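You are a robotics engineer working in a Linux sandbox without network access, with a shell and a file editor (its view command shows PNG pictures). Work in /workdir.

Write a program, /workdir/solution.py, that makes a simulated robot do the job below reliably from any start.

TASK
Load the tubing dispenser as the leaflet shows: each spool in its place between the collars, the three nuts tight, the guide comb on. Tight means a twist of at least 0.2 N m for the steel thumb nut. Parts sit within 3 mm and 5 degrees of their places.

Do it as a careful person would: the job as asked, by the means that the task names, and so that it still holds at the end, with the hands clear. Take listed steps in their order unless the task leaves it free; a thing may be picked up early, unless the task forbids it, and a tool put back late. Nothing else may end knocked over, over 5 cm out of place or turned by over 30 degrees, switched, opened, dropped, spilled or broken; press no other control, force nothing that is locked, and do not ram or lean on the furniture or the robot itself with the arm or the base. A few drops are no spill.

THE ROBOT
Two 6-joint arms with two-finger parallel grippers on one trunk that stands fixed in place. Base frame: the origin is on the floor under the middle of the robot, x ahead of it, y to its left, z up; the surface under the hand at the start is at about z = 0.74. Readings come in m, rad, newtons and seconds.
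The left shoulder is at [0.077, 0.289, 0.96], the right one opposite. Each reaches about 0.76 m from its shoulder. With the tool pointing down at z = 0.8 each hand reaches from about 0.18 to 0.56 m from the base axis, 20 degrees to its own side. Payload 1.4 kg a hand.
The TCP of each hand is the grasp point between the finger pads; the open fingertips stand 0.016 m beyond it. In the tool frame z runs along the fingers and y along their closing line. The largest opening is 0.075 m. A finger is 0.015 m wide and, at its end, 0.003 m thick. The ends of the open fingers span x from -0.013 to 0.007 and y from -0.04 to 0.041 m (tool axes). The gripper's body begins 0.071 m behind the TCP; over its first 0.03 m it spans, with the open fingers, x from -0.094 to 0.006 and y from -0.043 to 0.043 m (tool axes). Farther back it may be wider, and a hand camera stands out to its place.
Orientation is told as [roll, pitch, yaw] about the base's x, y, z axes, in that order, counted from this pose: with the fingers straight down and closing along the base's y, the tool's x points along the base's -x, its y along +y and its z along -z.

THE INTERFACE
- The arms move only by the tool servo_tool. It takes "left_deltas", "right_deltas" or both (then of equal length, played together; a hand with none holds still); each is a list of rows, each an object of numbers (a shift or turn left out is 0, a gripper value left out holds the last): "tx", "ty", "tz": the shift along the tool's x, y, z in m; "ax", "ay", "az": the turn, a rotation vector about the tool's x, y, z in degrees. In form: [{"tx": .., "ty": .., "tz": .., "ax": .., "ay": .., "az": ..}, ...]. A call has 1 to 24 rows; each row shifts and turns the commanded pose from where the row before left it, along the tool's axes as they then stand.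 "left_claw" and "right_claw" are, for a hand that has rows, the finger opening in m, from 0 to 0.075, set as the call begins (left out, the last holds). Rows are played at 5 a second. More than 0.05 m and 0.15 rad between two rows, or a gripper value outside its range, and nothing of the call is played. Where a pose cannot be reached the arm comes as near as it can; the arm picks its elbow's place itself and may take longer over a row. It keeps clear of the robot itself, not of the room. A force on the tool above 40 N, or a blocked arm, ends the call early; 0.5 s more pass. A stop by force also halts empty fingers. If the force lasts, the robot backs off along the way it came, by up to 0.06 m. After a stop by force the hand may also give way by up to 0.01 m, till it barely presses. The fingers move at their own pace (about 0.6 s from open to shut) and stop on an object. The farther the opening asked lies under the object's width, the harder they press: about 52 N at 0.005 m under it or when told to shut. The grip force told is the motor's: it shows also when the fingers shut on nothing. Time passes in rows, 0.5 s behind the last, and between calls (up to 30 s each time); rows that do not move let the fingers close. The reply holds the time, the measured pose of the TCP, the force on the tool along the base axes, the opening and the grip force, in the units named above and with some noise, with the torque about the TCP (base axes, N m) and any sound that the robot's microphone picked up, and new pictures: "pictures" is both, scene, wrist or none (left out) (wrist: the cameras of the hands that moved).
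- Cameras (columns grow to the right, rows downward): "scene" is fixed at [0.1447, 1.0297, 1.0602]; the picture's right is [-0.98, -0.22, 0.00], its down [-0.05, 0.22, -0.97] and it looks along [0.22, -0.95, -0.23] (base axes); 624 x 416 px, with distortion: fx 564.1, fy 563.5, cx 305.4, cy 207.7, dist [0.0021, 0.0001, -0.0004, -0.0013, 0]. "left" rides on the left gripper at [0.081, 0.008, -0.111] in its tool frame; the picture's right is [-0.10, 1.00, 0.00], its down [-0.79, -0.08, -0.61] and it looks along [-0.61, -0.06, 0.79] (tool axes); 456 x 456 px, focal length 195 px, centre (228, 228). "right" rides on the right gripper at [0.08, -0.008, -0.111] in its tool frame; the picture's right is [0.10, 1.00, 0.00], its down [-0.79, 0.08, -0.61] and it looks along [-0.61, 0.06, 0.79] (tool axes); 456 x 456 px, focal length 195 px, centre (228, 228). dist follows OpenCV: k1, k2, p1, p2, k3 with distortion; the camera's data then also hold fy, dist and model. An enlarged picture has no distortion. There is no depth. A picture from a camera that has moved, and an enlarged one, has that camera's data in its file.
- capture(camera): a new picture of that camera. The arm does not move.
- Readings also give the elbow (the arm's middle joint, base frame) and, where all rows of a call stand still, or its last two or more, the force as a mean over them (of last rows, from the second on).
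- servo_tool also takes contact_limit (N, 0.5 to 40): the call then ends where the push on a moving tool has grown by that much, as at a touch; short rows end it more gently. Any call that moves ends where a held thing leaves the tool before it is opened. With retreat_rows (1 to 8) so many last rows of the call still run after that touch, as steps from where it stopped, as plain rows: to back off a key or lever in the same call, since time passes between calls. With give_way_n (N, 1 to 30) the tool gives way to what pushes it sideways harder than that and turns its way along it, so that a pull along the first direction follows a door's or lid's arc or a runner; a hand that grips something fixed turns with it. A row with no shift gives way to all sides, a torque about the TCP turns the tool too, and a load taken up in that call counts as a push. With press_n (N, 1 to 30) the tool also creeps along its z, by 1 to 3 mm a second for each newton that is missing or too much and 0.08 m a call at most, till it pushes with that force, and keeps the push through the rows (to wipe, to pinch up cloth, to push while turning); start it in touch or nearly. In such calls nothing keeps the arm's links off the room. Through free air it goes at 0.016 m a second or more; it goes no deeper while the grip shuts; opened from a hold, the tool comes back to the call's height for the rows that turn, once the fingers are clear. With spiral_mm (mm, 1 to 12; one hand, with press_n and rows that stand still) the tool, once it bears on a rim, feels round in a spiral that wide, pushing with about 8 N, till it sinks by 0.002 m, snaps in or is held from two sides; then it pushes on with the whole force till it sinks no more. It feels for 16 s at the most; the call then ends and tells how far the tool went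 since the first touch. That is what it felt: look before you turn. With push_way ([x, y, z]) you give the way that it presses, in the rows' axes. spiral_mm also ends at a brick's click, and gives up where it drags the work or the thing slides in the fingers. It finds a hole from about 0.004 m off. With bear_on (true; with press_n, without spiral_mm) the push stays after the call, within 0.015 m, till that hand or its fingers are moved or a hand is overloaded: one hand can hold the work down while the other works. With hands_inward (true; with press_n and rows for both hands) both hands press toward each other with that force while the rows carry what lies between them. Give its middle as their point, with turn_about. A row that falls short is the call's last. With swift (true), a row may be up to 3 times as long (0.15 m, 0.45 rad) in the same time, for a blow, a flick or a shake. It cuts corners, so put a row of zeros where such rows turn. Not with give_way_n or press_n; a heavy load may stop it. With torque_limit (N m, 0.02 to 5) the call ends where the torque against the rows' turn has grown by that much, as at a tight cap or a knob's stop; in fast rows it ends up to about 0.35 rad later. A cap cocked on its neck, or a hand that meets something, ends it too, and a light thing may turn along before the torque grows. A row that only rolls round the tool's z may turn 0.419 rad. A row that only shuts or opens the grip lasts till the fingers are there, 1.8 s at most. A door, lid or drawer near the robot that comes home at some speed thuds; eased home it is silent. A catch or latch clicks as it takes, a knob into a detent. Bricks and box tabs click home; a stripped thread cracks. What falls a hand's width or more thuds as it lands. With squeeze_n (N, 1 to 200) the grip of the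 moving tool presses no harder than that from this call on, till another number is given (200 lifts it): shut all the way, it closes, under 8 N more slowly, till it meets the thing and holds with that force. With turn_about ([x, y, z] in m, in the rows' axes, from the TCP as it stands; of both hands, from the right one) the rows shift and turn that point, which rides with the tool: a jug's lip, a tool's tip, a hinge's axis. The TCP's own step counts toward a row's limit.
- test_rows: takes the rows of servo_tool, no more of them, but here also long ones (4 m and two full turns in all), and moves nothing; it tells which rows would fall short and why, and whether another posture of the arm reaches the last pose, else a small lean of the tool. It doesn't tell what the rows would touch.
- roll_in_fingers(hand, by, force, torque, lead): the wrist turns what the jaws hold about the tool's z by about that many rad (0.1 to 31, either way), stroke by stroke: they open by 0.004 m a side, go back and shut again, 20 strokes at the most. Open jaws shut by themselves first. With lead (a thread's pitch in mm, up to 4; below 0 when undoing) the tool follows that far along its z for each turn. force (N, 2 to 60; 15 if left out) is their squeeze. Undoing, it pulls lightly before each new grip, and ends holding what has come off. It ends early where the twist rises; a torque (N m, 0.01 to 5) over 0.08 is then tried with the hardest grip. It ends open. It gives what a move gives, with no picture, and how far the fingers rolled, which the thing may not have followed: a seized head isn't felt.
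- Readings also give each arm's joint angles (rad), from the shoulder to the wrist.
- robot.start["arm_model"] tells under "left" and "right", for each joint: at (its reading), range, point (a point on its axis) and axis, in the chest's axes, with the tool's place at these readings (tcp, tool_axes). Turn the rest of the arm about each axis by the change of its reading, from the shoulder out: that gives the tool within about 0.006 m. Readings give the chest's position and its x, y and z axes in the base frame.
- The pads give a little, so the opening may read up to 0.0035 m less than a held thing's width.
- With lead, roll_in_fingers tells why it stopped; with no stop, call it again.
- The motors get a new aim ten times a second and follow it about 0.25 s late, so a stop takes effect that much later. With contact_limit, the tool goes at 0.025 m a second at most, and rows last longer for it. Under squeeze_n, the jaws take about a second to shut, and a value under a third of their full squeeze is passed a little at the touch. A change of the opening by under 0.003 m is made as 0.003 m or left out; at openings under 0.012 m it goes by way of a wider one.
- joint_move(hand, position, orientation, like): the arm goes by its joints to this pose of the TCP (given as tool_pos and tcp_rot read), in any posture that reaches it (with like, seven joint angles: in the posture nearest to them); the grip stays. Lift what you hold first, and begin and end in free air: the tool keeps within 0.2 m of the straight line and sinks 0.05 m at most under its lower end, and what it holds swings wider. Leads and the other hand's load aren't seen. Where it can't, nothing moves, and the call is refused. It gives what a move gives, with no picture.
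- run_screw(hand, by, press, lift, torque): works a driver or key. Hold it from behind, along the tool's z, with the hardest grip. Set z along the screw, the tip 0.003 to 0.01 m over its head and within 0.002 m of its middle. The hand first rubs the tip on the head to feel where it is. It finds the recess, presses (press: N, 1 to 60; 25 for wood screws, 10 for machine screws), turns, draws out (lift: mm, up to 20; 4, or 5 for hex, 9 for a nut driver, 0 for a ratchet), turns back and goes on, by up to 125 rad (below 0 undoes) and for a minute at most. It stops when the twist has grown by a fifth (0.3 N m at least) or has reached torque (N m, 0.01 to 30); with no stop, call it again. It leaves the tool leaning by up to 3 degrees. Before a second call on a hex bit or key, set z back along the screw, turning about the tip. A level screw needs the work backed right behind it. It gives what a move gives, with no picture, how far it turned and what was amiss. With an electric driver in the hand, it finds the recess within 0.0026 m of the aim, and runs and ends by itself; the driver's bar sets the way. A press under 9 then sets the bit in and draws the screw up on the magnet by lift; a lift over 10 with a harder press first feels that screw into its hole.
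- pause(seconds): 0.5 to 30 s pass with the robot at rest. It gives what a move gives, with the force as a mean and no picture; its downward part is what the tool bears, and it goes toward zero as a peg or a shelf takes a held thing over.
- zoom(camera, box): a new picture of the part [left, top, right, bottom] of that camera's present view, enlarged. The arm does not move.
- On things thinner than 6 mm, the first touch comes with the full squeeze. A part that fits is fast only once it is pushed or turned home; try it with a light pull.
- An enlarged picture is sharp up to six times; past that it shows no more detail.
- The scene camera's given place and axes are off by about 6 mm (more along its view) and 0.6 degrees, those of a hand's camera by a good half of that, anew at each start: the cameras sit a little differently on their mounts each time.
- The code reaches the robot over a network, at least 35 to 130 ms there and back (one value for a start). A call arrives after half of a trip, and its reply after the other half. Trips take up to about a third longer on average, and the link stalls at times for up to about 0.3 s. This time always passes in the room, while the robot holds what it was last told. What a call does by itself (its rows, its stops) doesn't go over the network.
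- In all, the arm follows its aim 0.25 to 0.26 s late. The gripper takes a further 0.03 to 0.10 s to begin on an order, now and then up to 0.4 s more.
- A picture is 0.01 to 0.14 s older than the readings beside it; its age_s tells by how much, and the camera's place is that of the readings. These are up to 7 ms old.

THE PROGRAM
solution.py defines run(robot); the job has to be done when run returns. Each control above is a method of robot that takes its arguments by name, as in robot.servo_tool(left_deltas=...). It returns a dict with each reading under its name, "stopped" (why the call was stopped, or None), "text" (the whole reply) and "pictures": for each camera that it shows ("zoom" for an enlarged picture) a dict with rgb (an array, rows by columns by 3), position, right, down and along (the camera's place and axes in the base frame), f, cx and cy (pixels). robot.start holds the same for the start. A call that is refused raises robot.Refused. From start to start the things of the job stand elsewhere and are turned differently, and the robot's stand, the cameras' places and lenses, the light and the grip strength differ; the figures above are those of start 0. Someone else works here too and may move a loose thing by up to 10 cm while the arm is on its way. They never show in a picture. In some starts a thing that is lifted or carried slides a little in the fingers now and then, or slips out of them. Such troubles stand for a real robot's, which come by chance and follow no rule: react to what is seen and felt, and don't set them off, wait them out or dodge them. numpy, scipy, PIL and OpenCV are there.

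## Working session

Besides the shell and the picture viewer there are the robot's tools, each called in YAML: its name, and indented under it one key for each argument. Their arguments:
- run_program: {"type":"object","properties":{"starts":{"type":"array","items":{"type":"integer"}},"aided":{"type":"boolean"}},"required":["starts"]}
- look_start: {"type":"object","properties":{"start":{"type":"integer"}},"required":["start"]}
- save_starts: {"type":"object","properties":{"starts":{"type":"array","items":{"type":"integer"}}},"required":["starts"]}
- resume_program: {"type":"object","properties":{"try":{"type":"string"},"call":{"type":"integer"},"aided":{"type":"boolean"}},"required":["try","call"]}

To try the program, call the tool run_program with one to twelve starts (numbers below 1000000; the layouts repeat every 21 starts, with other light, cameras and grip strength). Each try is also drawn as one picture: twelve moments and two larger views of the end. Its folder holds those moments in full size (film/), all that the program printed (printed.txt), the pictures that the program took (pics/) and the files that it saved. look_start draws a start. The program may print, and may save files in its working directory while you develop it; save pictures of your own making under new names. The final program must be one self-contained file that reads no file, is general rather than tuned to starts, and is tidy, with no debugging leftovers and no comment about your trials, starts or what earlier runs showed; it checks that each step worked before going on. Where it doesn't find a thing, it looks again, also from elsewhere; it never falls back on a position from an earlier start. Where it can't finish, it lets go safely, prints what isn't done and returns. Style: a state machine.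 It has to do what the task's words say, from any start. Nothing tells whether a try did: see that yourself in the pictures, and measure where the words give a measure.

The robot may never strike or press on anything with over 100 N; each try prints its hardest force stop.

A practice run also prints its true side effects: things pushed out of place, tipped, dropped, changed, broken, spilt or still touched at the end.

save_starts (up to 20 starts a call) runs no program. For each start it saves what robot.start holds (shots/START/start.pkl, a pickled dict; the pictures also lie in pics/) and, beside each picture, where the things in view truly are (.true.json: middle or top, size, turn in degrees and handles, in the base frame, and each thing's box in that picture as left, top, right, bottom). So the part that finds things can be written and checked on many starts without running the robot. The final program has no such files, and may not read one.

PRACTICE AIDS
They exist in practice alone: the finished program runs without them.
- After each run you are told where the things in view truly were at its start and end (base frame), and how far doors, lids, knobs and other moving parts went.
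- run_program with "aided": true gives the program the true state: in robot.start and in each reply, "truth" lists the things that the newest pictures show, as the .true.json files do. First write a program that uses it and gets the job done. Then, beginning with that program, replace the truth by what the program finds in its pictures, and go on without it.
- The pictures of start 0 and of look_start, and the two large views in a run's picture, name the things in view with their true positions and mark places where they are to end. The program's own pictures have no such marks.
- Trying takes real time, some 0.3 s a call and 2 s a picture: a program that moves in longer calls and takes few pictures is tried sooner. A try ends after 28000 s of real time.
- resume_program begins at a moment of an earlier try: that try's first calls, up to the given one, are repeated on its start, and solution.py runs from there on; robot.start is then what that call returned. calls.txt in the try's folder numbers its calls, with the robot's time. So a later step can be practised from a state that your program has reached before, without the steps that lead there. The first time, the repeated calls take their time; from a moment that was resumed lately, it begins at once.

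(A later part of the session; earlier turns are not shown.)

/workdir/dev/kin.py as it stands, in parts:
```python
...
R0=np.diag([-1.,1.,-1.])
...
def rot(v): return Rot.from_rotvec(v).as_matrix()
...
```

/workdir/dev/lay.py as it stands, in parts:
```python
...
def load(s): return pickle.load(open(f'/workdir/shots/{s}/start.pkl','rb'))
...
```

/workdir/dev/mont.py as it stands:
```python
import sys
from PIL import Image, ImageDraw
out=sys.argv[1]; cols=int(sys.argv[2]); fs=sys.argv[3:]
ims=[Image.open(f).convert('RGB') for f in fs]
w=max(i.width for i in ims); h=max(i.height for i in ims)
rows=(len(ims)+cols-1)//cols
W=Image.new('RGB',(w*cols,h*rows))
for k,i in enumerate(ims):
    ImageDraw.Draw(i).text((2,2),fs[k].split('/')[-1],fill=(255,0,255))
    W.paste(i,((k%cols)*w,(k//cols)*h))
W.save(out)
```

```bash
cd /workdir; ls runs/006_start0 runs/006_start16 .; python3 dev/mont.py tmp/m.png 4 $(ls runs/006_start16/pics/*.png | grep -v 000_ | awk 'NR%5==1' | head -16)
```

```text
.:
dev
pics
runs
shots
solution.py
start0
tmp

runs/006_start0:
calls.txt
data.pkl
film
film.png
pics
printed.txt
solution.py

runs/006_start16:
calls.txt
data.pkl
film
film.png
pics
printed.txt
solution.py
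```

View /workdir/tmp/m.png

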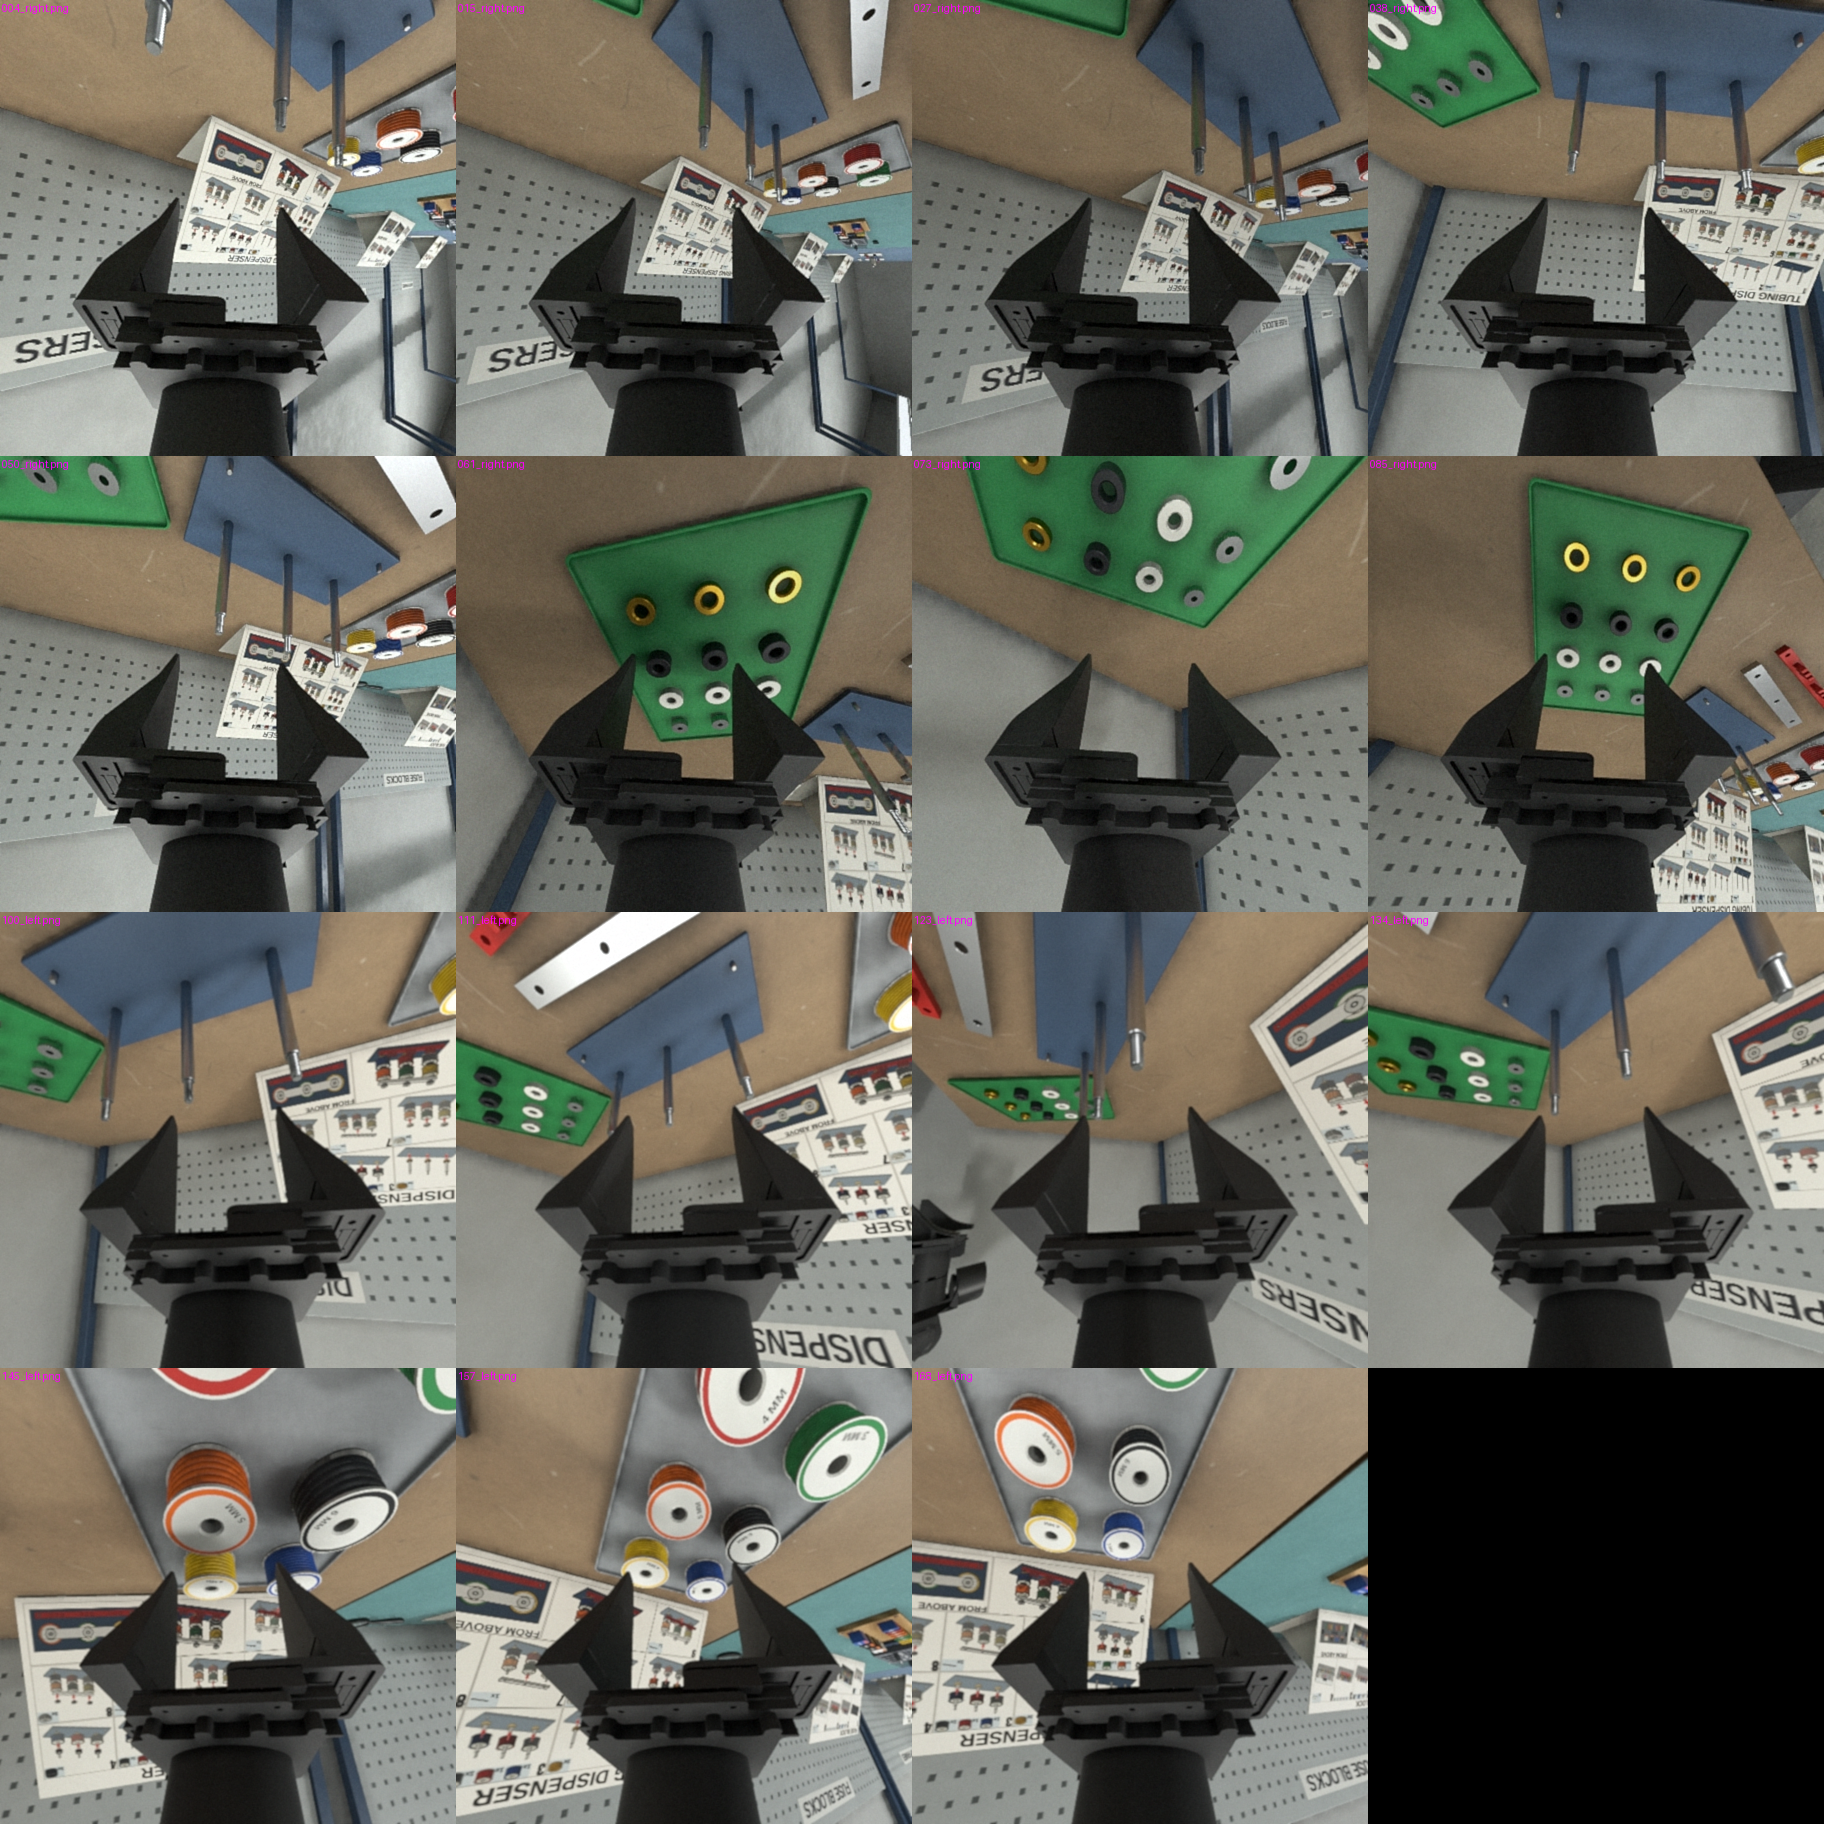

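```bash
cd /workdir; cat > dev/fit0.py <<'EOF'
import numpy as np, cv2, pickle, sys
sys.path.insert(0,'/workdir/dev')
from kin import *
from scipy.ndimage import map_coordinates
def cam_of(pic):
    R=np.stack([pic['right'],pic['down'],pic['along']],1); U,_,V=np.linalg.svd(R)
    return np.array(pic['position'],float),U@V
def proj(pic,p,R,P):
    Q=(P-p)@R
    return np.stack([pic['cx']-0.5+pic['f']*Q[:,0]/Q[:,2],pic['cy']-0.5+pic['f']*Q[:,1]/Q[:,2]],1),Q
def seg(a,b,step=0.004):
    a,b=np.array(a,float),np.array(b,float); n=max(2,int(np.linalg.norm(b-a)/step)); t=(np.arange(n)+0.5)/n
    return a+np.outer(t,b-a),np.tile((b-a)/np.linalg.norm(b-a),(n,1))
def circ(c,r,n=24):
    a=np.arange(n)*2*np.pi/n; u=np.stack([np.cos(a),np.sin(a),0*a],1)
    return np.array(c)+r*u,np.cross(Z,u)
def sil(c,r,z0,z1,eye,step=0.004):
    d=eye[:2]-np.array(c[:2]); L=np.linalg.norm(d); a0=np.arctan2(d[1],d[0]); da=np.arccos(min(1,r/L))
    out=[]
    for a in (a0+da,a0-da):
        x,y=c[0]+r*np.cos(a),c[1]+r*np.sin(a); out.append(seg([x,y,z0],[x,y,z1],step))
    return out
def hidden(P,eye,cyls):
    D=eye-P; h=np.zeros(len(P),bool)
    for x,y,r,z0,z1 in cyls:
        r-=0.0004; z0+=0.0003; z1-=0.0003
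        o=P[:,:2]-[x,y]; a=(D[:,:2]**2).sum(1); b=(o*D[:,:2]).sum(1); c=(o*o).sum(1)-r*r
        q=b*b-a*c; s=np.sqrt(np.maximum(q,0)); t0,t1=(-b-s)/a,(-b+s)/a
        u0,u1=(z0-P[:,2])/D[:,2],(z1-P[:,2])/D[:,2]
        h|=(q>0)&(np.maximum(np.maximum(t0,np.minimum(u0,u1)),0)<np.minimum(np.minimum(t1,np.maximum(u0,u1)),1))
    return h
G=dict(pitch=0.088,zt=0.752,th=0.007,hl=0.128,front=0.065,back=0.044,sh=0.1125,tip=0.1325,rr=0.006,rt=0.0039,pinx=0.05,piny=0.109,pinh=0.012)
def model(eye,b,T,G=G):
    E=[];C=[]
    bx,by=b; zt=G['zt']
    cs=[(bx-G['front'],by-G['hl']),(bx+G['back'],by-G['hl']),(bx+G['back'],by+G['hl']),(bx-G['front'],by+G['hl'])]
    for i in range(4):
        a,c=np.array(cs[i]),np.array(cs[(i+1)%4]); n=np.array([(c-a)[1],-(c-a)[0]])
        z=zt-G['th'] if (eye[:2]-a)@n>0 else zt
        E.append((*seg([*a,z],[*c,z]),1))
    for k in (-1,0,1):
        c=(bx,by+k*G['pitch'])
        E+=[(*e,0) for e in sil(c,G['rr'],zt,zt+G['sh'],eye)+sil(c,G['rt'],zt+G['sh'],zt+G['tip']-0.002,eye,0.002)]
        E.append((*circ([*c,zt+G['sh']],G['rr'],12),0)); E.append((*circ([*c,zt+G['tip']],0.003,10),0))
        C+=[(*c,G['rr'],zt,zt+G['sh']),(*c,G['rt'],zt,zt+G['tip'])]
    for k in (-1,1):
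        c=(bx-G['pinx'],by+k*G['piny'])
        E+=[(*e,0) for e in sil(c,0.003,zt,zt+0.01,eye,0.002)]
    for t in T:
        c=t['centre']; r=t['size'][0]/2; z0,z1=t['foot_top_z']
        if 'bar' in t['name']:
            R=rot(Z*np.radians(t['yaw']))
            for k in (-1,0,1): E.append((*circ(np.array([c[0],c[1],z1])+R[:,0]*k*G['pitch'],0.0047,12),0))
            continue
        E.append((*circ([c[0],c[1],z1],r,24),0)); E.append((*circ([c[0],c[1],z1],0.0072,12),0))
        if 'spool' not in t['name']:
            E+=[(*e,0) for e in sil(c,r,z0,z1,eye)]
        C.append((c[0],c[1],r,z0,z1))
    P=np.concatenate([e[0] for e in E]); Tn=np.concatenate([e[1] for e in E]); K=np.concatenate([np.full(len(e[0]),e[2]) for e in E])
    return P,Tn,K,C
def grip_mask(pic):
    m=np.zeros((456,456),np.uint8)
    cv2.fillPoly(m,[np.array([(178,190),(68,295),(110,380),(150,456),(310,456),(345,380),(400,300),(283,190),(270,200),(270,290),(192,290),(190,200)])],1)
    return m>0
def prep(pic):
    im=cv2.GaussianBlur(pic['rgb'].astype(np.float32),(0,0),0.7)
    s=im.sum(2)+20
    return np.sqrt(im+4)*16,(im[...,2]-im[...,0])/s*600
def match(pic,F,uv,n,K,rng):
    s=np.arange(-rng-1,rng+1.01,0.5)
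    X=(uv[:,None,0]+s*n[:,None,0]).astype(np.float32); Y=(uv[:,None,1]+s*n[:,None,1]).astype(np.float32)
    a=cv2.remap(F[0],X,Y,cv2.INTER_LINEAR,borderMode=cv2.BORDER_REPLICATE); b=cv2.remap(F[1],X,Y,cv2.INTER_LINEAR,borderMode=cv2.BORDER_REPLICATE)
    g=np.where(K[:,None]==1,np.abs(b[:,2:]-b[:,:-2]),np.linalg.norm(a[:,2:]-a[:,:-2],axis=2)); s=s[1:-1]
    return g,s
def normals(pic,p,R,P,T):
    uv,Q=proj(pic,p,R,P); uv2,_=proj(pic,p,R,P+1e-4*T); t=uv2-uv; t/=np.linalg.norm(t,axis=1,keepdims=True)+1e-12
    return uv,Q,np.stack([-t[:,1],t[:,0]],1)
def visible(pic,uv,Q,mask,m=3):
    ok=(Q[:,2]>0.03)&(uv>m).all(1)&(uv<455-m).all(1)
    i=np.clip(uv.astype(int),0,455); return ok&~mask[i[:,1],i[:,0]]
def jac(pic,Q,n):
    g=np.stack([n[:,0],n[:,1],-(n[:,0]*Q[:,0]+n[:,1]*Q[:,1])/Q[:,2]],1)*(pic['f']/Q[:,2:])
    return np.concatenate([-g,np.cross(g,Q)],1)
def fit(pic,p,R,b,T,rngs=(10,8,6,5,4,3,3,2,2,2,1.5,1.5),G=G):
    F=prep(pic); mask=grip_mask(pic); p0,Ri=p.copy(),R.copy()
    for rng in rngs:
        P,Tn,K,C=model(p,b,T,G)
        uv,Q,n=normals(pic,p,R,P,Tn)
        ok=visible(pic,uv,Q,mask)&~hidden(P,p,C)
        P,uv,Q,n,K=P[ok],uv[ok],Q[ok],n[ok],K[ok]
        g,s=match(pic,F,uv,n,K,rng)
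        gw=g*np.exp(-0.5*(s/rng)**2); gw[:,1:-1]*=(g[:,1:-1]>=g[:,2:])&(g[:,1:-1]>=g[:,:-2])
        k=1+np.argmax(gw[:,1:-1],1); i=np.arange(len(k))
        a,c,d=g[i,k-1],g[i,k],g[i,k+1]
        r=s[k]+0.5*np.clip(0.5*(a-d)/np.minimum(a-2*c+d,-1e-6),-1,1)
        w0=np.clip((gw[i,k]-4)/20,0,1)
        J=jac(pic,Q,n); x=np.zeros(6)
        pr=np.diag([1/0.01]*3+[1/0.1]*3)**2*(rng/2)**2
        x0=np.r_[R.T@(p0-p),Rot.from_matrix(R.T@Ri).as_rotvec()]
        for it in range(5):
            w=w0/(1+((r-J@x)/(rng*0.25))**2)
            H=J.T@(J*w[:,None])+pr
            x=np.linalg.solve(H,J.T@(w*r)+pr@x0)
        p=p+R@x[:3]; R=R@rot(x[3:])
    res=r-J@x
    return p,R,dict(score=float((w0*(np.abs(res)<0.7)).sum()/len(w0)),n=len(w0),H=H,uv=uv,res=res,w=w0,P=P,nrm=n,ok=ok,m=uv+n*r[:,None])
def coarse(pic,p,R,b,T,span=7):
    F=prep(pic); mask=grip_mask(pic)
    gx=np.linalg.norm(cv2.Sobel(F[0],-1,1,0),axis=2); gy=np.linalg.norm(cv2.Sobel(F[0],-1,0,1),axis=2)
    Gx=cv2.GaussianBlur(np.minimum(gx,200),(0,0),2.0)-cv2.GaussianBlur(np.minimum(gx,200),(0,0),8); Gy=cv2.GaussianBlur(np.minimum(gy,200),(0,0),2.0)-cv2.GaussianBlur(np.minimum(gy,200),(0,0),8)
    P,Tn,K,C=model(p,b,T); ok=~hidden(P,p,C); P,Tn=P[ok],Tn[ok]
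    uv,Q,n=normals(pic,p,R,P,Tn); ok=visible(pic,uv,Q,mask,-20); P,n=P[ok],n[ok]
    out=[]
    for a in np.arange(-span,span+.1,1):
      for c in np.arange(-span,span+.1,1):
        for d in (-4,-2,0,2,4):
            Rn=R@rot(np.radians([a,c,d])); uv,Q=proj(pic,p,Rn,P); v=visible(pic,uv,Q,mask); i=uv[v].round().astype(int)
            out.append(((Gx[i[:,1],i[:,0]]*n[v,0]**2+Gy[i[:,1],i[:,0]]*n[v,1]**2).sum(),a,c,d))
    out.sort(reverse=True)
    return [R@rot(np.radians(o[1:])) for o in out[:4]]
def draw(pic,info,k=2):
    im=cv2.resize(pic['rgb'],None,fx=k,fy=k,interpolation=cv2.INTER_CUBIC)
    for (u,v),r,w in zip(info['uv'],info['res'],info['w']):
        cv2.circle(im,(int((u+.5)*k),int((v+.5)*k)),1,(0,255,0) if abs(r)<0.7 and w>0.2 else (255,0,0),-1)
    return im
if __name__=='__main__':
    np.set_printoptions(precision=1,suppress=True,linewidth=200)
    for run,b in (('006_start0',(0.383,0.076)),('006_start16',(0.589,-0.018))):
        D=pickle.load(open(f'runs/{run}/data.pkl','rb'))
        for i,L in enumerate(D['log']):
            pic=L['pic']; p,R=cam_of(pic)
            best=max((fit(pic,p,Rc,b,D['truth']) for Rc in coarse(pic,p,R,b,D['truth'])),key=lambda f:f[2]['score'])
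            L['fit']=best
            tp,tR=pose=np.array(L['r'][L['h']+'_tool_pos']),Rot.from_euler('xyz',L['r'][L['h']+'_tcp_rot']).as_matrix()@R0
            dR=best[1]@R.T
            print(run,i,L['h'],'score %.2f n %d'%(best[2]['score'],best[2]['n']),'cam',1000*(best[0]-p),'tcp',1000*(best[0]+dR@(tp-p)-tp),'rot',np.degrees(Rot.from_matrix(dR).as_rotvec()),'rot tool',tR.T@np.degrees(Rot.from_matrix(dR).as_rotvec()))
            cv2.imwrite(f'tmp/f_{run}_{i:02d}.png',draw(pic,best[2])[...,::-1])
        pickle.dump(D,open(f'tmp/{run}_fit.pkl','wb'))
EOF
time python3 dev/fit0.py
```

```text
006_start0 0 right score 0.63 n 456 cam [-0.6  1.4 -3.9] tcp [-0.6 -5.3 -3.9] rot [-2.9  0.  -2.1] rot tool [ 3.6 -0.1 -0.2]
006_start0 1 right score 0.50 n 450 cam [-13.4  -1.9   1. ] tcp [-6.8 -8.5 -8.1] rot [-3.3  2.  -3.9] rot tool [3.1 3.9 2.4]
006_start0 2 right score 0.52 n 382 cam [-2.4  3.7 -3.7] tcp [-3.  -1.9 -4.2] rot [-2.9  0.5 -1.6] rot tool [ 3.3  0.2 -0.5]
006_start0 3 right score 0.66 n 597 cam [-5.3 -1.8  0.3] tcp [-1.8 -7.5 -7.7] rot [-3.2  1.7 -2.7] rot tool [1.3 3.7 2.3]
006_start0 4 right score 0.64 n 544 cam [-7.5 -0.2  2. ] tcp [-4.4 -6.  -6.3] rot [-3.7  1.6 -2.5] rot tool [0.9 4.  2.3]
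006_start0 5 right score 0.69 n 613 cam [-3.5 -3.5  3.6] tcp [-0.5 -9.1 -4.3] rot [-4.4  1.2 -2.5] rot tool [-0.7  4.3  2.8]
006_start0 6 right score 0.56 n 627 cam [-4.2  4.2  0.8] tcp [-3.3 -4.  -4.4] rot [-3.4  0.9 -2.1] rot tool [2.9 2.6 1.2]
006_start0 7 right score 0.65 n 375 cam [-1.9  1.6 -4.1] tcp [-1.9 -5.  -5.9] rot [-2.7  0.6 -2.2] rot tool [ 3.4  0.7 -0.1]
006_start0 8 right score 0.53 n 710 cam [-2.1  6.2 -1.2] tcp [-2.8 -2.6 -2.6] rot [-3.6  0.6 -2. ] rot tool [4.  0.6 0.8]
006_start0 9 right score 0.64 n 458 cam [-2.3  2.6  3. ] tcp [-0.7 -5.9 -3.9] rot [-3.8  1.2 -2.4] rot tool [1.8 3.8 2. ]
006_start0 10 right score 0.65 n 566 cam [-4.5 -2.3  2.3] tcp [-1.7 -8.5 -5.7] rot [-3.8  1.6 -2.6] rot tool [0.3 4.1 2.6]
006_start0 11 right score 0.63 n 413 cam [-1.3  2.5 -3.3] tcp [-0.1 -5.3 -6.3] rot [-3.2  0.5 -2.5] rot tool [3.9 1.2 0.2]
006_start0 12 right score 0.41 n 394 cam [ 9.4 -4.6  2.7] tcp [10.7 -5.8 -8.5] rot [-4.9  3.2 -0.9] rot tool [-1.4  4.9  2.9]
006_start0 13 right score 0.60 n 575 cam [-8.9  0.  -2.9] tcp [ -5.3  -2.5 -11.5] rot [-3.3  3.6 -2.5] rot tool [-0.6  3.8  3.8]
006_start0 14 right score 0.65 n 674 cam [-3.7 -0.1  3. ] tcp [-1.6 -6.1 -3.9] rot [-3.9  1.4 -2.4] rot tool [-0.7  3.9  2.6]
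006_start0 15 right score 0.62 n 465 cam [-1.1  1.8 -3.7] tcp [-0.6 -5.5 -4.6] rot [-3.   0.1 -2.3] rot tool [3.8 0.2 0. ]
006_start0 16 right score 0.43 n 437 cam [-1.1  2.4 -5.3] tcp [-1.3 -2.3 -4.9] rot [-3.   0.  -1.1] rot tool [ 3.1 -0.3 -0.9]
006_start0 17 right score 0.60 n 595 cam [-4.   0.1  1.6] tcp [-1.1 -7.9 -4.1] rot [-3.6  0.5 -2.4] rot tool [2.1 3.2 2. ]
006_start0 18 right score 0.62 n 532 cam [-7.4  2.8 -2.8] tcp [-5.6 -3.2 -9.7] rot [-2.3  2.  -2.3] rot tool [2.2 2.9 1.2]
006_start0 19 right score 0.66 n 592 cam [-3.3 -1.5  2.9] tcp [-0.1 -8.5 -3.4] rot [-3.6  0.5 -2.3] rot tool [1.5 3.5 2. ]
006_start0 20 right score 0.59 n 517 cam [-6.5 -4.5 -1.1] tcp [-3.3 -6.6 -9.5] rot [-4.3  2.7 -2.3] rot tool [-1.1  3.8  3.8]
006_start0 21 right score 0.62 n 656 cam [-5.  -2.9  1.1] tcp [-2.2 -7.5 -6.9] rot [-3.9  1.8 -2.4] rot tool [-0.4  4.   2.9]
006_start0 22 right score 0.41 n 714 cam [-4.3  1.   5.2] tcp [-5.2 -5.1  3.6] rot [-2.8  0.6 -0.7] rot tool [2.8 0.8 0.4]
006_start0 23 right score 0.50 n 428 cam [ 1.2 -6.4  1.2] tcp [-0.7 -7.7 -3.6] rot [-0.3  4.6 -1.2] rot tool [-2.7  2.4  3.1]
006_start0 24 right score 0.59 n 342 cam [6.7 3.1 4.4] tcp [ 2.1 -5.3  0.8] rot [-2.6  2.6 -2.6] rot tool [4.  1.6 1.1]
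006_start0 25 right score 0.50 n 569 cam [ 5.5  0.2 10. ] tcp [ 0.2 -3.4  1.6] rot [-1.5  5.1 -1.2] rot tool [-2.2  4.6  2.1]
006_start0 26 right score 0.53 n 499 cam [ 2.2 -2.3  8.1] tcp [-0.8 -6.3  4.9] rot [-0.6  2.  -2. ] rot tool [0.3 2.1 2. ]
006_start0 27 right score 0.41 n 675 cam [1.3 0.2 5.3] tcp [-1.2 -2.7 -3.7] rot [-1.1  4.6 -1.2] rot tool [-1.1  4.2  2.2]
006_start0 28 right score 0.47 n 635 cam [ 2.2 -0.1 10.2] tcp [-0.6 -6.   5.2] rot [-1.3  2.9 -2.7] rot tool [0.1 3.1 2.7]
006_start0 29 right score 0.65 n 372 cam [7.1 4.3 3.7] tcp [ 1.7 -3.4  1.8] rot [-2.7  2.5 -2.2] rot tool [4.  0.9 1.1]
006_start0 30 right score 0.66 n 274 cam [4.8 4.5 2.7] tcp [ 0.1 -1.1  1.2] rot [-2.   2.2 -1.9] rot tool [3.4 0.6 0.5]
006_start0 31 right score 0.49 n 583 cam [2.5 9.9 5.9] tcp [ 0.6 -0.4 -2.7] rot [-3.   3.5 -3.5] rot tool [3.9 4.  1.6]
006_start0 32 right score 0.61 n 396 cam [7.4 4.1 5.9] tcp [ 2.7 -4.   4.7] rot [-3.1  2.1 -1.7] rot tool [3.7 0.7 1.5]
006_start0 33 right score 0.64 n 298 cam [4.9 2.9 3.6] tcp [ 0.5 -4.5  0.6] rot [-2.2  2.3 -2.3] rot tool [3.6 1.4 1.1]
006_start0 34 right score 0.36 n 707 cam [-2.8  0.1  9.2] tcp [-4.9 -5.6  1.9] rot [-2.2  2.9 -1.6] rot tool [1.8 3.5 0.9]
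006_start0 35 right score 0.61 n 462 cam [-1.3 -1.3  8.7] tcp [-2.3 -6.7  2.7] rot [-1.9  2.8 -2.2] rot tool [-0.1  3.3  2.3]
006_start0 36 left score 0.43 n 554 cam [-5.8  3.7 -2.4] tcp [-5.4  7.3 -3.1] rot [1.2 0.  1.1] rot tool [-1.6  0.2 -0.5]
006_start0 37 left score 0.52 n 700 cam [-11.4   1.   -8.7] tcp [-9.8  3.9 -7. ] rot [ 1.9 -0.9 -0.4] rot tool [-1.7 -1.2  0.5]
006_start0 38 left score 0.64 n 414 cam [ -7.3   3.3 -10.7] tcp [-6.7  5.2 -7.4] rot [ 2.2 -1.1  0.2] rot tool [-1.6 -1.5  1. ]
006_start0 39 left score 0.50 n 609 cam [-17.   10.8  -2.6] tcp [-12.9  12.5  -5.9] rot [ 1.5 -0.2  1.8] rot tool [-1.4  1.4 -1.2]
006_start0 40 left score 0.58 n 624 cam [-10.4   1.6  -7.4] tcp [-9.9  3.4 -6.9] rot [ 1.5 -0.3 -0.3] rot tool [-1.4 -0.4  0.6]
006_start0 41 left score 0.47 n 655 cam [-10.5   6.7  -3.6] tcp [-9.  10.2 -8. ] rot [ 2.3 -0.3  0.6] rot tool [-0.9  2.2 -0.3]
006_start0 42 left score 0.48 n 729 cam [-15.1   6.6  -3.9] tcp [-12.8   8.7  -7.5] rot [ 1.8 -0.3  0.9] rot tool [-1.3  1.6 -0.2]
006_start0 43 left score 0.51 n 603 cam [-9.3  2.8 -7.1] tcp [-9.   3.6 -9. ] rot [1.  0.3 0.3] rot tool [-0.7  0.7  0.3]
006_start0 44 left score 0.63 n 452 cam [-8.6  2.2 -8.8] tcp [-8.   4.8 -7.3] rot [ 1.9 -0.6  0.2] rot tool [-1.7 -0.8  0.6]
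006_start0 45 left score 0.60 n 443 cam [-9.6  2.3 -8.3] tcp [-9.1  4.2 -7.5] rot [ 1.7 -0.5  0. ] rot tool [-1.5 -0.5  0.8]
006_start0 46 left score 0.55 n 626 cam [-10.    5.7  -5.9] tcp [-8.5  8.7 -7.7] rot [ 1.8 -0.7  0.5] rot tool [-1.8  0.8  0.2]
006_start0 47 left score 0.63 n 499 cam [-9.1  2.5 -9.7] tcp [-8.2  4.  -6.7] rot [ 1.9 -1.2 -0. ] rot tool [-1.4 -1.4  1. ]
006_start0 48 left score 0.46 n 608 cam [-10.1   3.8  -7.7] tcp [-10.3   4.8 -10.7] rot [1.2 0.8 0.2] rot tool [ 0.2  1.4 -0.3]
006_start0 49 left score 0.64 n 365 cam [-7.2  4.5 -9.4] tcp [-7.   5.7 -7.1] rot [ 1.6 -0.9  0.4] rot tool [-1.3 -1.   0.9]
006_start0 50 left score 0.47 n 791 cam [-7.4  2.2 -3.7] tcp [-6.   6.6 -4.2] rot [ 1.5 -0.3  1.3] rot tool [-1.9  0.2 -0.6]
006_start0 51 left score 0.49 n 494 cam [-16.2   4.2   4. ] tcp [-12.4   8.8   1.1] rot [ 2.2 -0.9  1.4] rot tool [-2.   1.6 -1. ]
006_start0 52 left score 0.51 n 677 cam [-11.7   0.3  -9.1] tcp [-10.3   3.1  -7.8] rot [ 1.9 -0.7 -0.4] rot tool [-1.8 -1.   0.5]
006_start0 53 left score 0.47 n 724 cam [-8.2  2.1 -3.2] tcp [-7.4  6.5 -4.5] rot [1.5 0.1 1.3] rot tool [-1.7  0.6 -0.8]
006_start0 54 left score 0.48 n 768 cam [-0.1 -2.3 -1.5] tcp [-0.8  0.5 -2.9] rot [ 1.7  0.2 -0.3] rot tool [-1.5  0.9  0.4]
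006_start0 55 left score 0.51 n 873 cam [-11.    3.2  -3.8] tcp [-10.2   6.6  -4.6] rot [ 1.2 -0.1  0.9] rot tool [-1.3  0.4 -0.7]
006_start0 56 left score 0.47 n 648 cam [-10.5   1.4  -2.9] tcp [-8.3  6.3 -3.4] rot [ 1.8 -0.7  1.6] rot tool [-2.5  0.2 -0.4]
006_start0 57 left score 0.51 n 682 cam [-13.9   1.4  -1.8] tcp [-10.8   6.1  -2.8] rot [ 1.9 -0.9  1.4] rot tool [-2.5  0.4 -0.6]
006_start0 58 left score 0.47 n 337 cam [  3.5 -14.9   8.9] tcp [ -0.8 -10.9   1.4] rot [ 3.1  3.  -0.2] rot tool [-1.9  3.8  1. ]
006_start0 59 left score 0.60 n 168 cam [ 0.  -7.6 -7.1] tcp [-0.8 -4.1 -5.4] rot [2.6 0.4 0.6] rot tool [-2.4 -0.9  0.8]
006_start0 60 left score 0.53 n 302 cam [ -1.8 -16.8  -4.4] tcp [ -3.1 -10.7  -3.9] rot [3.9 0.8 0.2] rot tool [-3.9 -0.4  0.9]
006_start0 61 left score 0.51 n 279 cam [ -3.  -11.1  -4.2] tcp [-3.3 -4.9 -3.3] rot [3.5 0.2 0.1] rot tool [-3.4 -0.7  0.3]
006_start0 62 left score 0.48 n 269 cam [ -3.5 -13.9   2. ] tcp [-5.4 -7.3 -0.6] rot [ 4.1  1.1 -0.2] rot tool [-3.9  1.4  0.8]
006_start0 63 left score 0.37 n 711 cam [ 6.1 -5.8  4.4] tcp [-0.5 -4.6 -2.1] rot [ 1.5  3.5 -1. ] rot tool [0.4 3.8 0.9]
006_start0 64 left score 0.50 n 467 cam [-2.9 -5.8  0.5] tcp [-4.4 -4.9 -3.7] rot [ 1.7  1.4 -0.3] rot tool [-0.8  1.9  0.9]
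006_start0 65 left score 0.60 n 274 cam [ -2.2 -13.8   2. ] tcp [ -3.9 -10.3   0.3] rot [ 2.6  1.2 -0.2] rot tool [-2.6  0.7  1. ]
006_start0 66 left score 0.61 n 146 cam [ -3.5 -10.8  -7.7] tcp [-3.1 -7.7 -4. ] rot [ 2.4 -0.4  0.2] rot tool [-1.5 -1.9  0.5]
006_start0 67 left score 0.60 n 161 cam [ -1.7 -13.8  -3.7] tcp [-1.8 -9.  -1.2] rot [ 2.8  0.2 -0.2] rot tool [-2.2 -1.8  0.4]
006_start0 68 left score 0.54 n 204 cam [  3.7 -11.5  -2.7] tcp [ 0.2 -6.9 -1.4] rot [2.3 1.6 0.4] rot tool [-2.6 -1.  -0.3]
006_start0 69 left score 0.43 n 586 cam [-1.1 -7.4  3.2] tcp [-3.2 -5.7 -1.7] rot [ 2.   1.8 -0.2] rot tool [-1.3  2.2  1. ]
006_start0 70 left score 0.61 n 176 cam [  0.4 -10.   -4.2] tcp [-1.1 -6.9 -2.8] rot [2.2 0.8 0.7] rot tool [-2.2 -0.7  0.7]
006_start0 71 left score 0.66 n 125 cam [ 5.4 -8.  -2.4] tcp [ 3.2 -6.7 -4. ] rot [0.8 1.8 0.3] rot tool [-1.8  0.6  0.7]
006_start16 0 right score 0.38 n 332 cam [ 9.6 -7.3  2.9] tcp [ 8.3 -7.2 -4.7] rot [-1.9  2.6  0.4] rot tool [-0.1  3.2 -0.4]
006_start16 1 right score 0.54 n 596 cam [  2.4 -40.2  -1. ] tcp [  0.3 -41.4  -6.3] rot [-1.2  2.2 -0.1] rot tool [-0.4  2.5  0.3]
006_start16 2 right score 0.31 n 277 cam [8.7 3.8 7.5] tcp [  7.9 -11.6  -7. ] rot [-8.2  4.7 -4.5] rot tool [ 8.4  6.2 -1.4]
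006_start16 3 right score 0.26 n 449 cam [ 2.8 -6.3 -0.8] tcp [ 2.3 -6.6 -5.2] rot [-2.   2.1  0.1] rot tool [ 1.5  1.7 -1.8]
006_start16 4 right score 0.28 n 478 cam [-1.8  1.   0.4] tcp [-1.9 -0.7 -6.4] rot [-1.6  2.4 -0.6] rot tool [ 0.9  2.8 -0.1]
006_start16 5 right score 0.40 n 641 cam [ 2.8 -6.8 -1.5] tcp [ 1.8 -7.7 -7.2] rot [-0.7  2.7 -0.3] rot tool [-0.7  2.5  1. ]
006_start16 6 right score 0.37 n 643 cam [ 4.1 -7.7  1.6] tcp [ 2.  -9.5 -4.4] rot [-1.3  2.4 -0.3] rot tool [0.4 2.7 0.1]
006_start16 7 right score 0.25 n 460 cam [ 4.1 -7.6 -2.8] tcp [ 3.2 -8.9 -7.8] rot [-1.9  1.9 -0.2] rot tool [ 1.4  2.1 -1. ]
006_start16 8 right score 0.34 n 518 cam [-5.6 -1.8  0.3] tcp [-5.4 -3.9 -4.7] rot [-1.9  1.6 -0.7] rot tool [ 1.5  2.1 -0.6]
006_start16 9 right score 0.28 n 521 cam [ 4.8 -7.2 -6.5] tcp [ 4.  -9.  -9.8] rot [-1.9  1.6 -0.4] rot tool [ 1.8  1.3 -1.2]
006_start16 10 right score 0.25 n 514 cam [  1.3  -4.6 -11. ] tcp [  5.5 -14.7 -18.6] rot [-2.   2.6 -4.6] rot tool [3.1 3.3 3.3]
006_start16 11 right score 0.32 n 541 cam [  5.  -17.7   2.8] tcp [  2.9 -18.6  -5.4] rot [-0.9  3.6 -0.2] rot tool [-0.4  3.6  0.6]
006_start16 12 right score 0.40 n 601 cam [ 3.4 -5.6 -0.1] tcp [ 2.  -7.8 -5.7] rot [-1.3  2.3 -0.6] rot tool [0.  2.6 0.7]
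006_start16 13 right score 0.34 n 535 cam [ 1.2 -2.7 -1.5] tcp [ 0.6 -5.1 -7.8] rot [-1.8  2.2 -0.7] rot tool [ 1.   2.7 -0. ]
006_start16 14 right score 0.35 n 593 cam [  9.4 -12.1  -3.5] tcp [  8.7 -12.4  -8.2] rot [-0.2  4.4 -0.2] rot tool [-2.4  2.2  3. ]
006_start16 15 right score 0.22 n 487 cam [ -0.2 -11.5  -5.6] tcp [ -0.7 -11.8  -7.8] rot [-1.5  0.9  0.2] rot tool [ 1.   0.9 -1.1]
006_start16 16 right score 0.40 n 636 cam [-2.2  0.2 -0.5] tcp [-2.3 -1.6 -6.4] rot [-1.6  2.  -0.6] rot tool [0.6 2.5 0.2]
006_start16 17 right score 0.38 n 508 cam [ 1.5 -5.5 -0.9] tcp [ 1.1 -7.9 -7.1] rot [-1.8  2.2 -0.7] rot tool [0.  2.8 0.9]
006_start16 18 right score 0.35 n 585 cam [ 2.8 -6.6  0.8] tcp [ 0.4 -7.5 -5.3] rot [-1.2  2.5  0.1] rot tool [ 0.2  2.7 -0.2]
006_start16 19 right score 0.37 n 535 cam [-0.2 -0.5 -2.8] tcp [-1.  -2.  -8.2] rot [-1.3  2.  -0.4] rot tool [-0.1  2.4  0.5]
006_start16 20 right score 0.34 n 585 cam [-1.5 -5.4 -2.7] tcp [-1.8 -7.2 -7.5] rot [-1.4  1.7 -0.5] rot tool [ 0.9  2.  -0.1]
006_start16 21 right score 0.21 n 384 cam [ 0.8 19.4 -3.2] tcp [-0.  28.1 -6.6] rot [2.4 1.5 3.2] rot tool [-3.9  1.7 -0.7]
006_start16 22 right score 0.51 n 439 cam [ 3.9 -0.4  1. ] tcp [ 1.1 -1.5 -2.6] rot [-1.   2.7  0. ] rot tool [ 2.1  1.5 -1.2]
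006_start16 23 right score 0.54 n 418 cam [4.7 2.1 4.5] tcp [0.9 1.1 1. ] rot [-0.5  2.3 -0.1] rot tool [ 1.1  2.  -0.1]
006_start16 24 right score 0.49 n 506 cam [ 1.9 -1.4  1.6] tcp [-0.2 -2.1 -3.4] rot [-0.2  2.2 -0.3] rot tool [0.5 2.2 0. ]
006_start16 25 right score 0.50 n 516 cam [5.3 0.1 4.4] tcp [1.5 0.8 1. ] rot [0.1 2.2 0.3] rot tool [-0.5  2.1 -0.3]
006_start16 26 right score 0.50 n 418 cam [ 3.7 -2.7  2.3] tcp [ 0.4 -3.9 -2.4] rot [-0.6  2.6 -0.2] rot tool [ 1.4  2.2 -0.4]
006_start16 27 right score 0.36 n 741 cam [1.9 1.7 2. ] tcp [-0.2  1.6 -2.2] rot [ 0.   2.1 -0.1] rot tool [-0.6  2.   0.4]
006_start16 28 right score 0.50 n 338 cam [ 4.5 -2.8  3.2] tcp [ 0.6 -3.3 -1.1] rot [-0.2  2.6 -0.1] rot tool [ 1.4  2.2 -0.2]
006_start16 29 right score 0.41 n 663 cam [ 4.4 -5.1  1.7] tcp [ 0.7 -4.3 -1.7] rot [0.5 2.4 0. ] rot tool [-1.5  2.   0.4]
006_start16 30 right score 0.62 n 230 cam [5.1 1.1 0.1] tcp [ 1.1 -0.9 -2.4] rot [-1.2  2.9 -0.5] rot tool [ 2.9  1.  -0.9]
006_start16 31 right score 0.59 n 558 cam [ 5.1 -1.7  3. ] tcp [ 1.4 -2.6 -0. ] rot [-0.3  2.4 -0.4] rot tool [-1.4  2.   0.6]
006_start16 32 right score 0.42 n 506 cam [ 2.8 -0.9  0.6] tcp [ 0.4 -1.9 -4.4] rot [-0.4  2.3 -0.3] rot tool [0.6 2.3 0. ]
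006_start16 33 right score 0.44 n 565 cam [ 4.  -2.8  1.2] tcp [ 1.1 -2.  -2. ] rot [0.4 2.8 0.3] rot tool [-2.1  1.6  1. ]
006_start16 34 right score 0.44 n 480 cam [4.3 1.2 2.5] tcp [ 0.7  1.8 -0.9] rot [0.1 2.1 0.3] rot tool [-0.4  2.  -0.2]
006_start16 35 right score 0.65 n 661 cam [ 4.9 -1.2  1.6] tcp [ 0.9 -1.5 -1.2] rot [ 0.   2.3 -0.3] rot tool [-1.2  2.   0.4]
006_start16 36 left score 0.33 n 704 cam [7.9 6.7 3.1] tcp [ 4.7  7.8 -5.1] rot [ 2.4  3.  -0.5] rot tool [-0.6  3.7  1.1]
006_start16 37 left score 0.33 n 754 cam [ 8.5  1.6 -3.5] tcp [ 5.8  0.9 -9.9] rot [ 1.4  3.3 -0.9] rot tool [ 2.1  2.8 -1. ]
006_start16 38 left score 0.30 n 613 cam [8.  6.  0.8] tcp [ 6.4  6.1 -9.4] rot [ 2.8  3.3 -0.4] rot tool [-0.1  4.3  0.7]
006_start16 39 left score 0.37 n 726 cam [9.4 7.5 0.6] tcp [ 7.6  8.3 -8.5] rot [ 2.9  2.6 -0.4] rot tool [0.1 3.9 0.4]
006_start16 40 left score 0.20 n 536 cam [ 1.5 -9.3  4. ] tcp [ -3.  -19.7  -0.9] rot [-1.1  2.5 -4.4] rot tool [4.  2.3 2.4]
006_start16 41 left score 0.32 n 695 cam [7.2 4.7 2.1] tcp [ 3.7  5.2 -6.7] rot [ 2.5  3.2 -0.8] rot tool [-0.5  3.9  1.3]
006_start16 42 left score 0.53 n 454 cam [  6.1 -24.8  -1.9] tcp [  5.1 -25.4  -7.1] rot [ 3.   2.4 -0.8] rot tool [-1.8  2.   2.9]
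006_start16 43 left score 0.29 n 468 cam [ 3.4 -0.4 -6.3] tcp [  1.7  -0.5 -13.6] rot [ 2.8  2.  -0.7] rot tool [-0.7  3.   1.6]
006_start16 44 left score 0.27 n 485 cam [-0.5 -3.6 -4.6] tcp [-1.4 -3.6 -9.3] rot [ 2.8  0.9 -0.5] rot tool [-1.2  1.9  2. ]
006_start16 45 left score 0.38 n 697 cam [9.1 5.9 5.2] tcp [ 4.   7.  -3.5] rot [ 2.4  3.5 -1. ] rot tool [-0.5  4.2  1.3]
006_start16 46 left score 0.26 n 429 cam [-19.3  -2.9  -3.3] tcp [-21.5 -11.6   0.6] rot [-0.6 -1.6 -3.8] rot tool [ 2.9 -1.7  2.5]
006_start16 47 left score 0.26 n 491 cam [ 1.4  1.4 -5.3] tcp [  0.7   2.9 -10.9] rot [ 3.3  1.2 -0.1] rot tool [-1.9  2.2  2. ]
006_start16 48 left score 0.32 n 797 cam [8.9 4.8 1.1] tcp [ 5.4  4.9 -7. ] rot [ 2.   3.4 -0.8] rot tool [ 1.8  3.6 -0.5]
006_start16 49 left score 0.35 n 484 cam [ 13.9 -23.8   9.2] tcp [ 11.2 -26.4  -4.1] rot [ 2.2  5.3 -1.5] rot tool [0.2 5.6 2. ]
006_start16 50 left score 0.37 n 700 cam [10.2  8.9 -7.6] tcp [  4.5   9.  -17.8] rot [ 1.7  6.4 -0.9] rot tool [ 4.1  4.8 -2.4]
006_start16 51 left score 0.28 n 759 cam [12.6 -1.5  3.1] tcp [11.2 -1.8 -1.7] rot [ 1.3  1.7 -0.5] rot tool [ 0.8  2.  -0.2]
006_start16 52 left score 0.54 n 392 cam [  6.1 -25.8  -2. ] tcp [  5.1 -27.1  -8.1] rot [ 2.7  2.5 -1. ] rot tool [-1.2  2.4  2.6]
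006_start16 53 left score 0.36 n 762 cam [9.5 7.  2.8] tcp [ 6.6  7.  -6.9] rot [ 2.5  3.3 -0.8] rot tool [0.4 4.2 0.6]
006_start16 54 left score 0.31 n 679 cam [ -4.5 -16.   -6.8] tcp [ -5.9 -14.3 -11.4] rot [ 2.2  0.1 -0.6] rot tool [-0.2  2.   0.9]
006_start16 55 left score 0.36 n 728 cam [11.   9.6  2.2] tcp [ 7.6 10.  -7.3] rot [ 2.4  3.4 -0.7] rot tool [0.5 4.2 0.5]
006_start16 56 left score 0.28 n 504 cam [ 3.2 -1.2 -1.6] tcp [ 1.4 -0.8 -9.8] rot [ 3.2  2.5 -0.6] rot tool [-1.2  3.4  1.9]
006_start16 57 left score 0.23 n 504 cam [-8.5 -5.9  7.8] tcp [-12.5 -16.4   3.8] rot [ 1.5  1.4 -5.2] rot tool [2.2 1.7 4.9]
006_start16 58 left score 0.51 n 152 cam [ 6.2 -4.9  2.1] tcp [ 3.5 -5.2 -4.8] rot [ 1.6  3.3 -0.8] rot tool [-1.3  3.   1.9]
006_start16 59 left score 0.56 n 125 cam [0.3 1.6 3.3] tcp [-5.1  1.8 -5.3] rot [ 0.7  5.7 -0.3] rot tool [-3.6  3.8  2.4]
006_start16 60 left score 0.50 n 123 cam [5.4 4.6 3. ] tcp [ 1.7  4.8 -5.4] rot [ 1.2  4.3 -0.4] rot tool [-1.7  3.7  1.7]
006_start16 61 left score 0.34 n 343 cam [10.4 -1.8 10.2] tcp [ 4.  -1.9  0.4] rot [ 1.2  4.7 -0.8] rot tool [-0.2  4.8  1. ]
006_start16 62 left score 0.45 n 505 cam [ 8.1 -1.4  5. ] tcp [ 2.1 -2.9  0.8] rot [-0.1  3.4 -1.1] rot tool [ 2.8  2.2 -0. ]
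006_start16 63 left score 0.52 n 190 cam [7.3 0.6 5.8] tcp [ 2.   1.9 -0.3] rot [ 1.3  5.1 -0.1] rot tool [-3.9  2.7  2.2]
006_start16 64 left score 0.47 n 202 cam [11.4 -0.7 11.2] tcp [ 4.8 -2.4  1.9] rot [ 0.3  4.8 -1.1] rot tool [-0.4  4.7  1.3]
006_start16 65 left score 0.55 n 186 cam [7.1 2.5 3.6] tcp [ 1.   4.2 -2. ] rot [ 1.3  4.7 -0. ] rot tool [-3.8  2.6  1.5]
006_start16 66 left score 0.48 n 198 cam [ 9.4 -2.3  8.6] tcp [ 2.1 -1.3  1.4] rot [ 1.1  5.4 -0.4] rot tool [-3.8  3.6  1.8]
006_start16 67 left score 0.47 n 166 cam [4.2 0.7 3.2] tcp [ 0.8 -0.6 -2.5] rot [ 0.6  3.7 -1.2] rot tool [-1.8  2.7  2.1]
006_start16 68 left score 0.48 n 192 cam [5.8 2.4 6.5] tcp [ 1.1  3.  -1.7] rot [ 0.9  4.1 -0.2] rot tool [-1.2  3.9  0.9]
006_start16 69 left score 0.55 n 192 cam [ 7.5 -1.8  7.3] tcp [ 1.6 -0.8  1.1] rot [ 1.1  4.9 -0.3] rot tool [-3.7  2.9  1.9]
006_start16 70 left score 0.51 n 150 cam [ 5.  -3.4  3.8] tcp [ 1.7 -3.9 -2.1] rot [ 1.6  3.7 -1.2] rot tool [-2.2  2.6  2.4]
006_start16 71 left score 0.40 n 892 cam [15.6 -0.8  5.8] tcp [ 9.6 -1.8 -1.8] rot [-0.1  5.5 -0.7] rot tool [ 3.8  3.8 -1.7]
real	1m17.096s
user	1m12.239s
sys	0m2.716s
```

```bash
cd /workdir; python3 dev/mont.py tmp/m.png 2 tmp/f_006_start0_05.png tmp/f_006_start0_38.png tmp/f_006_start16_01.png tmp/f_006_start16_42.png
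```

```text
(no output)
```

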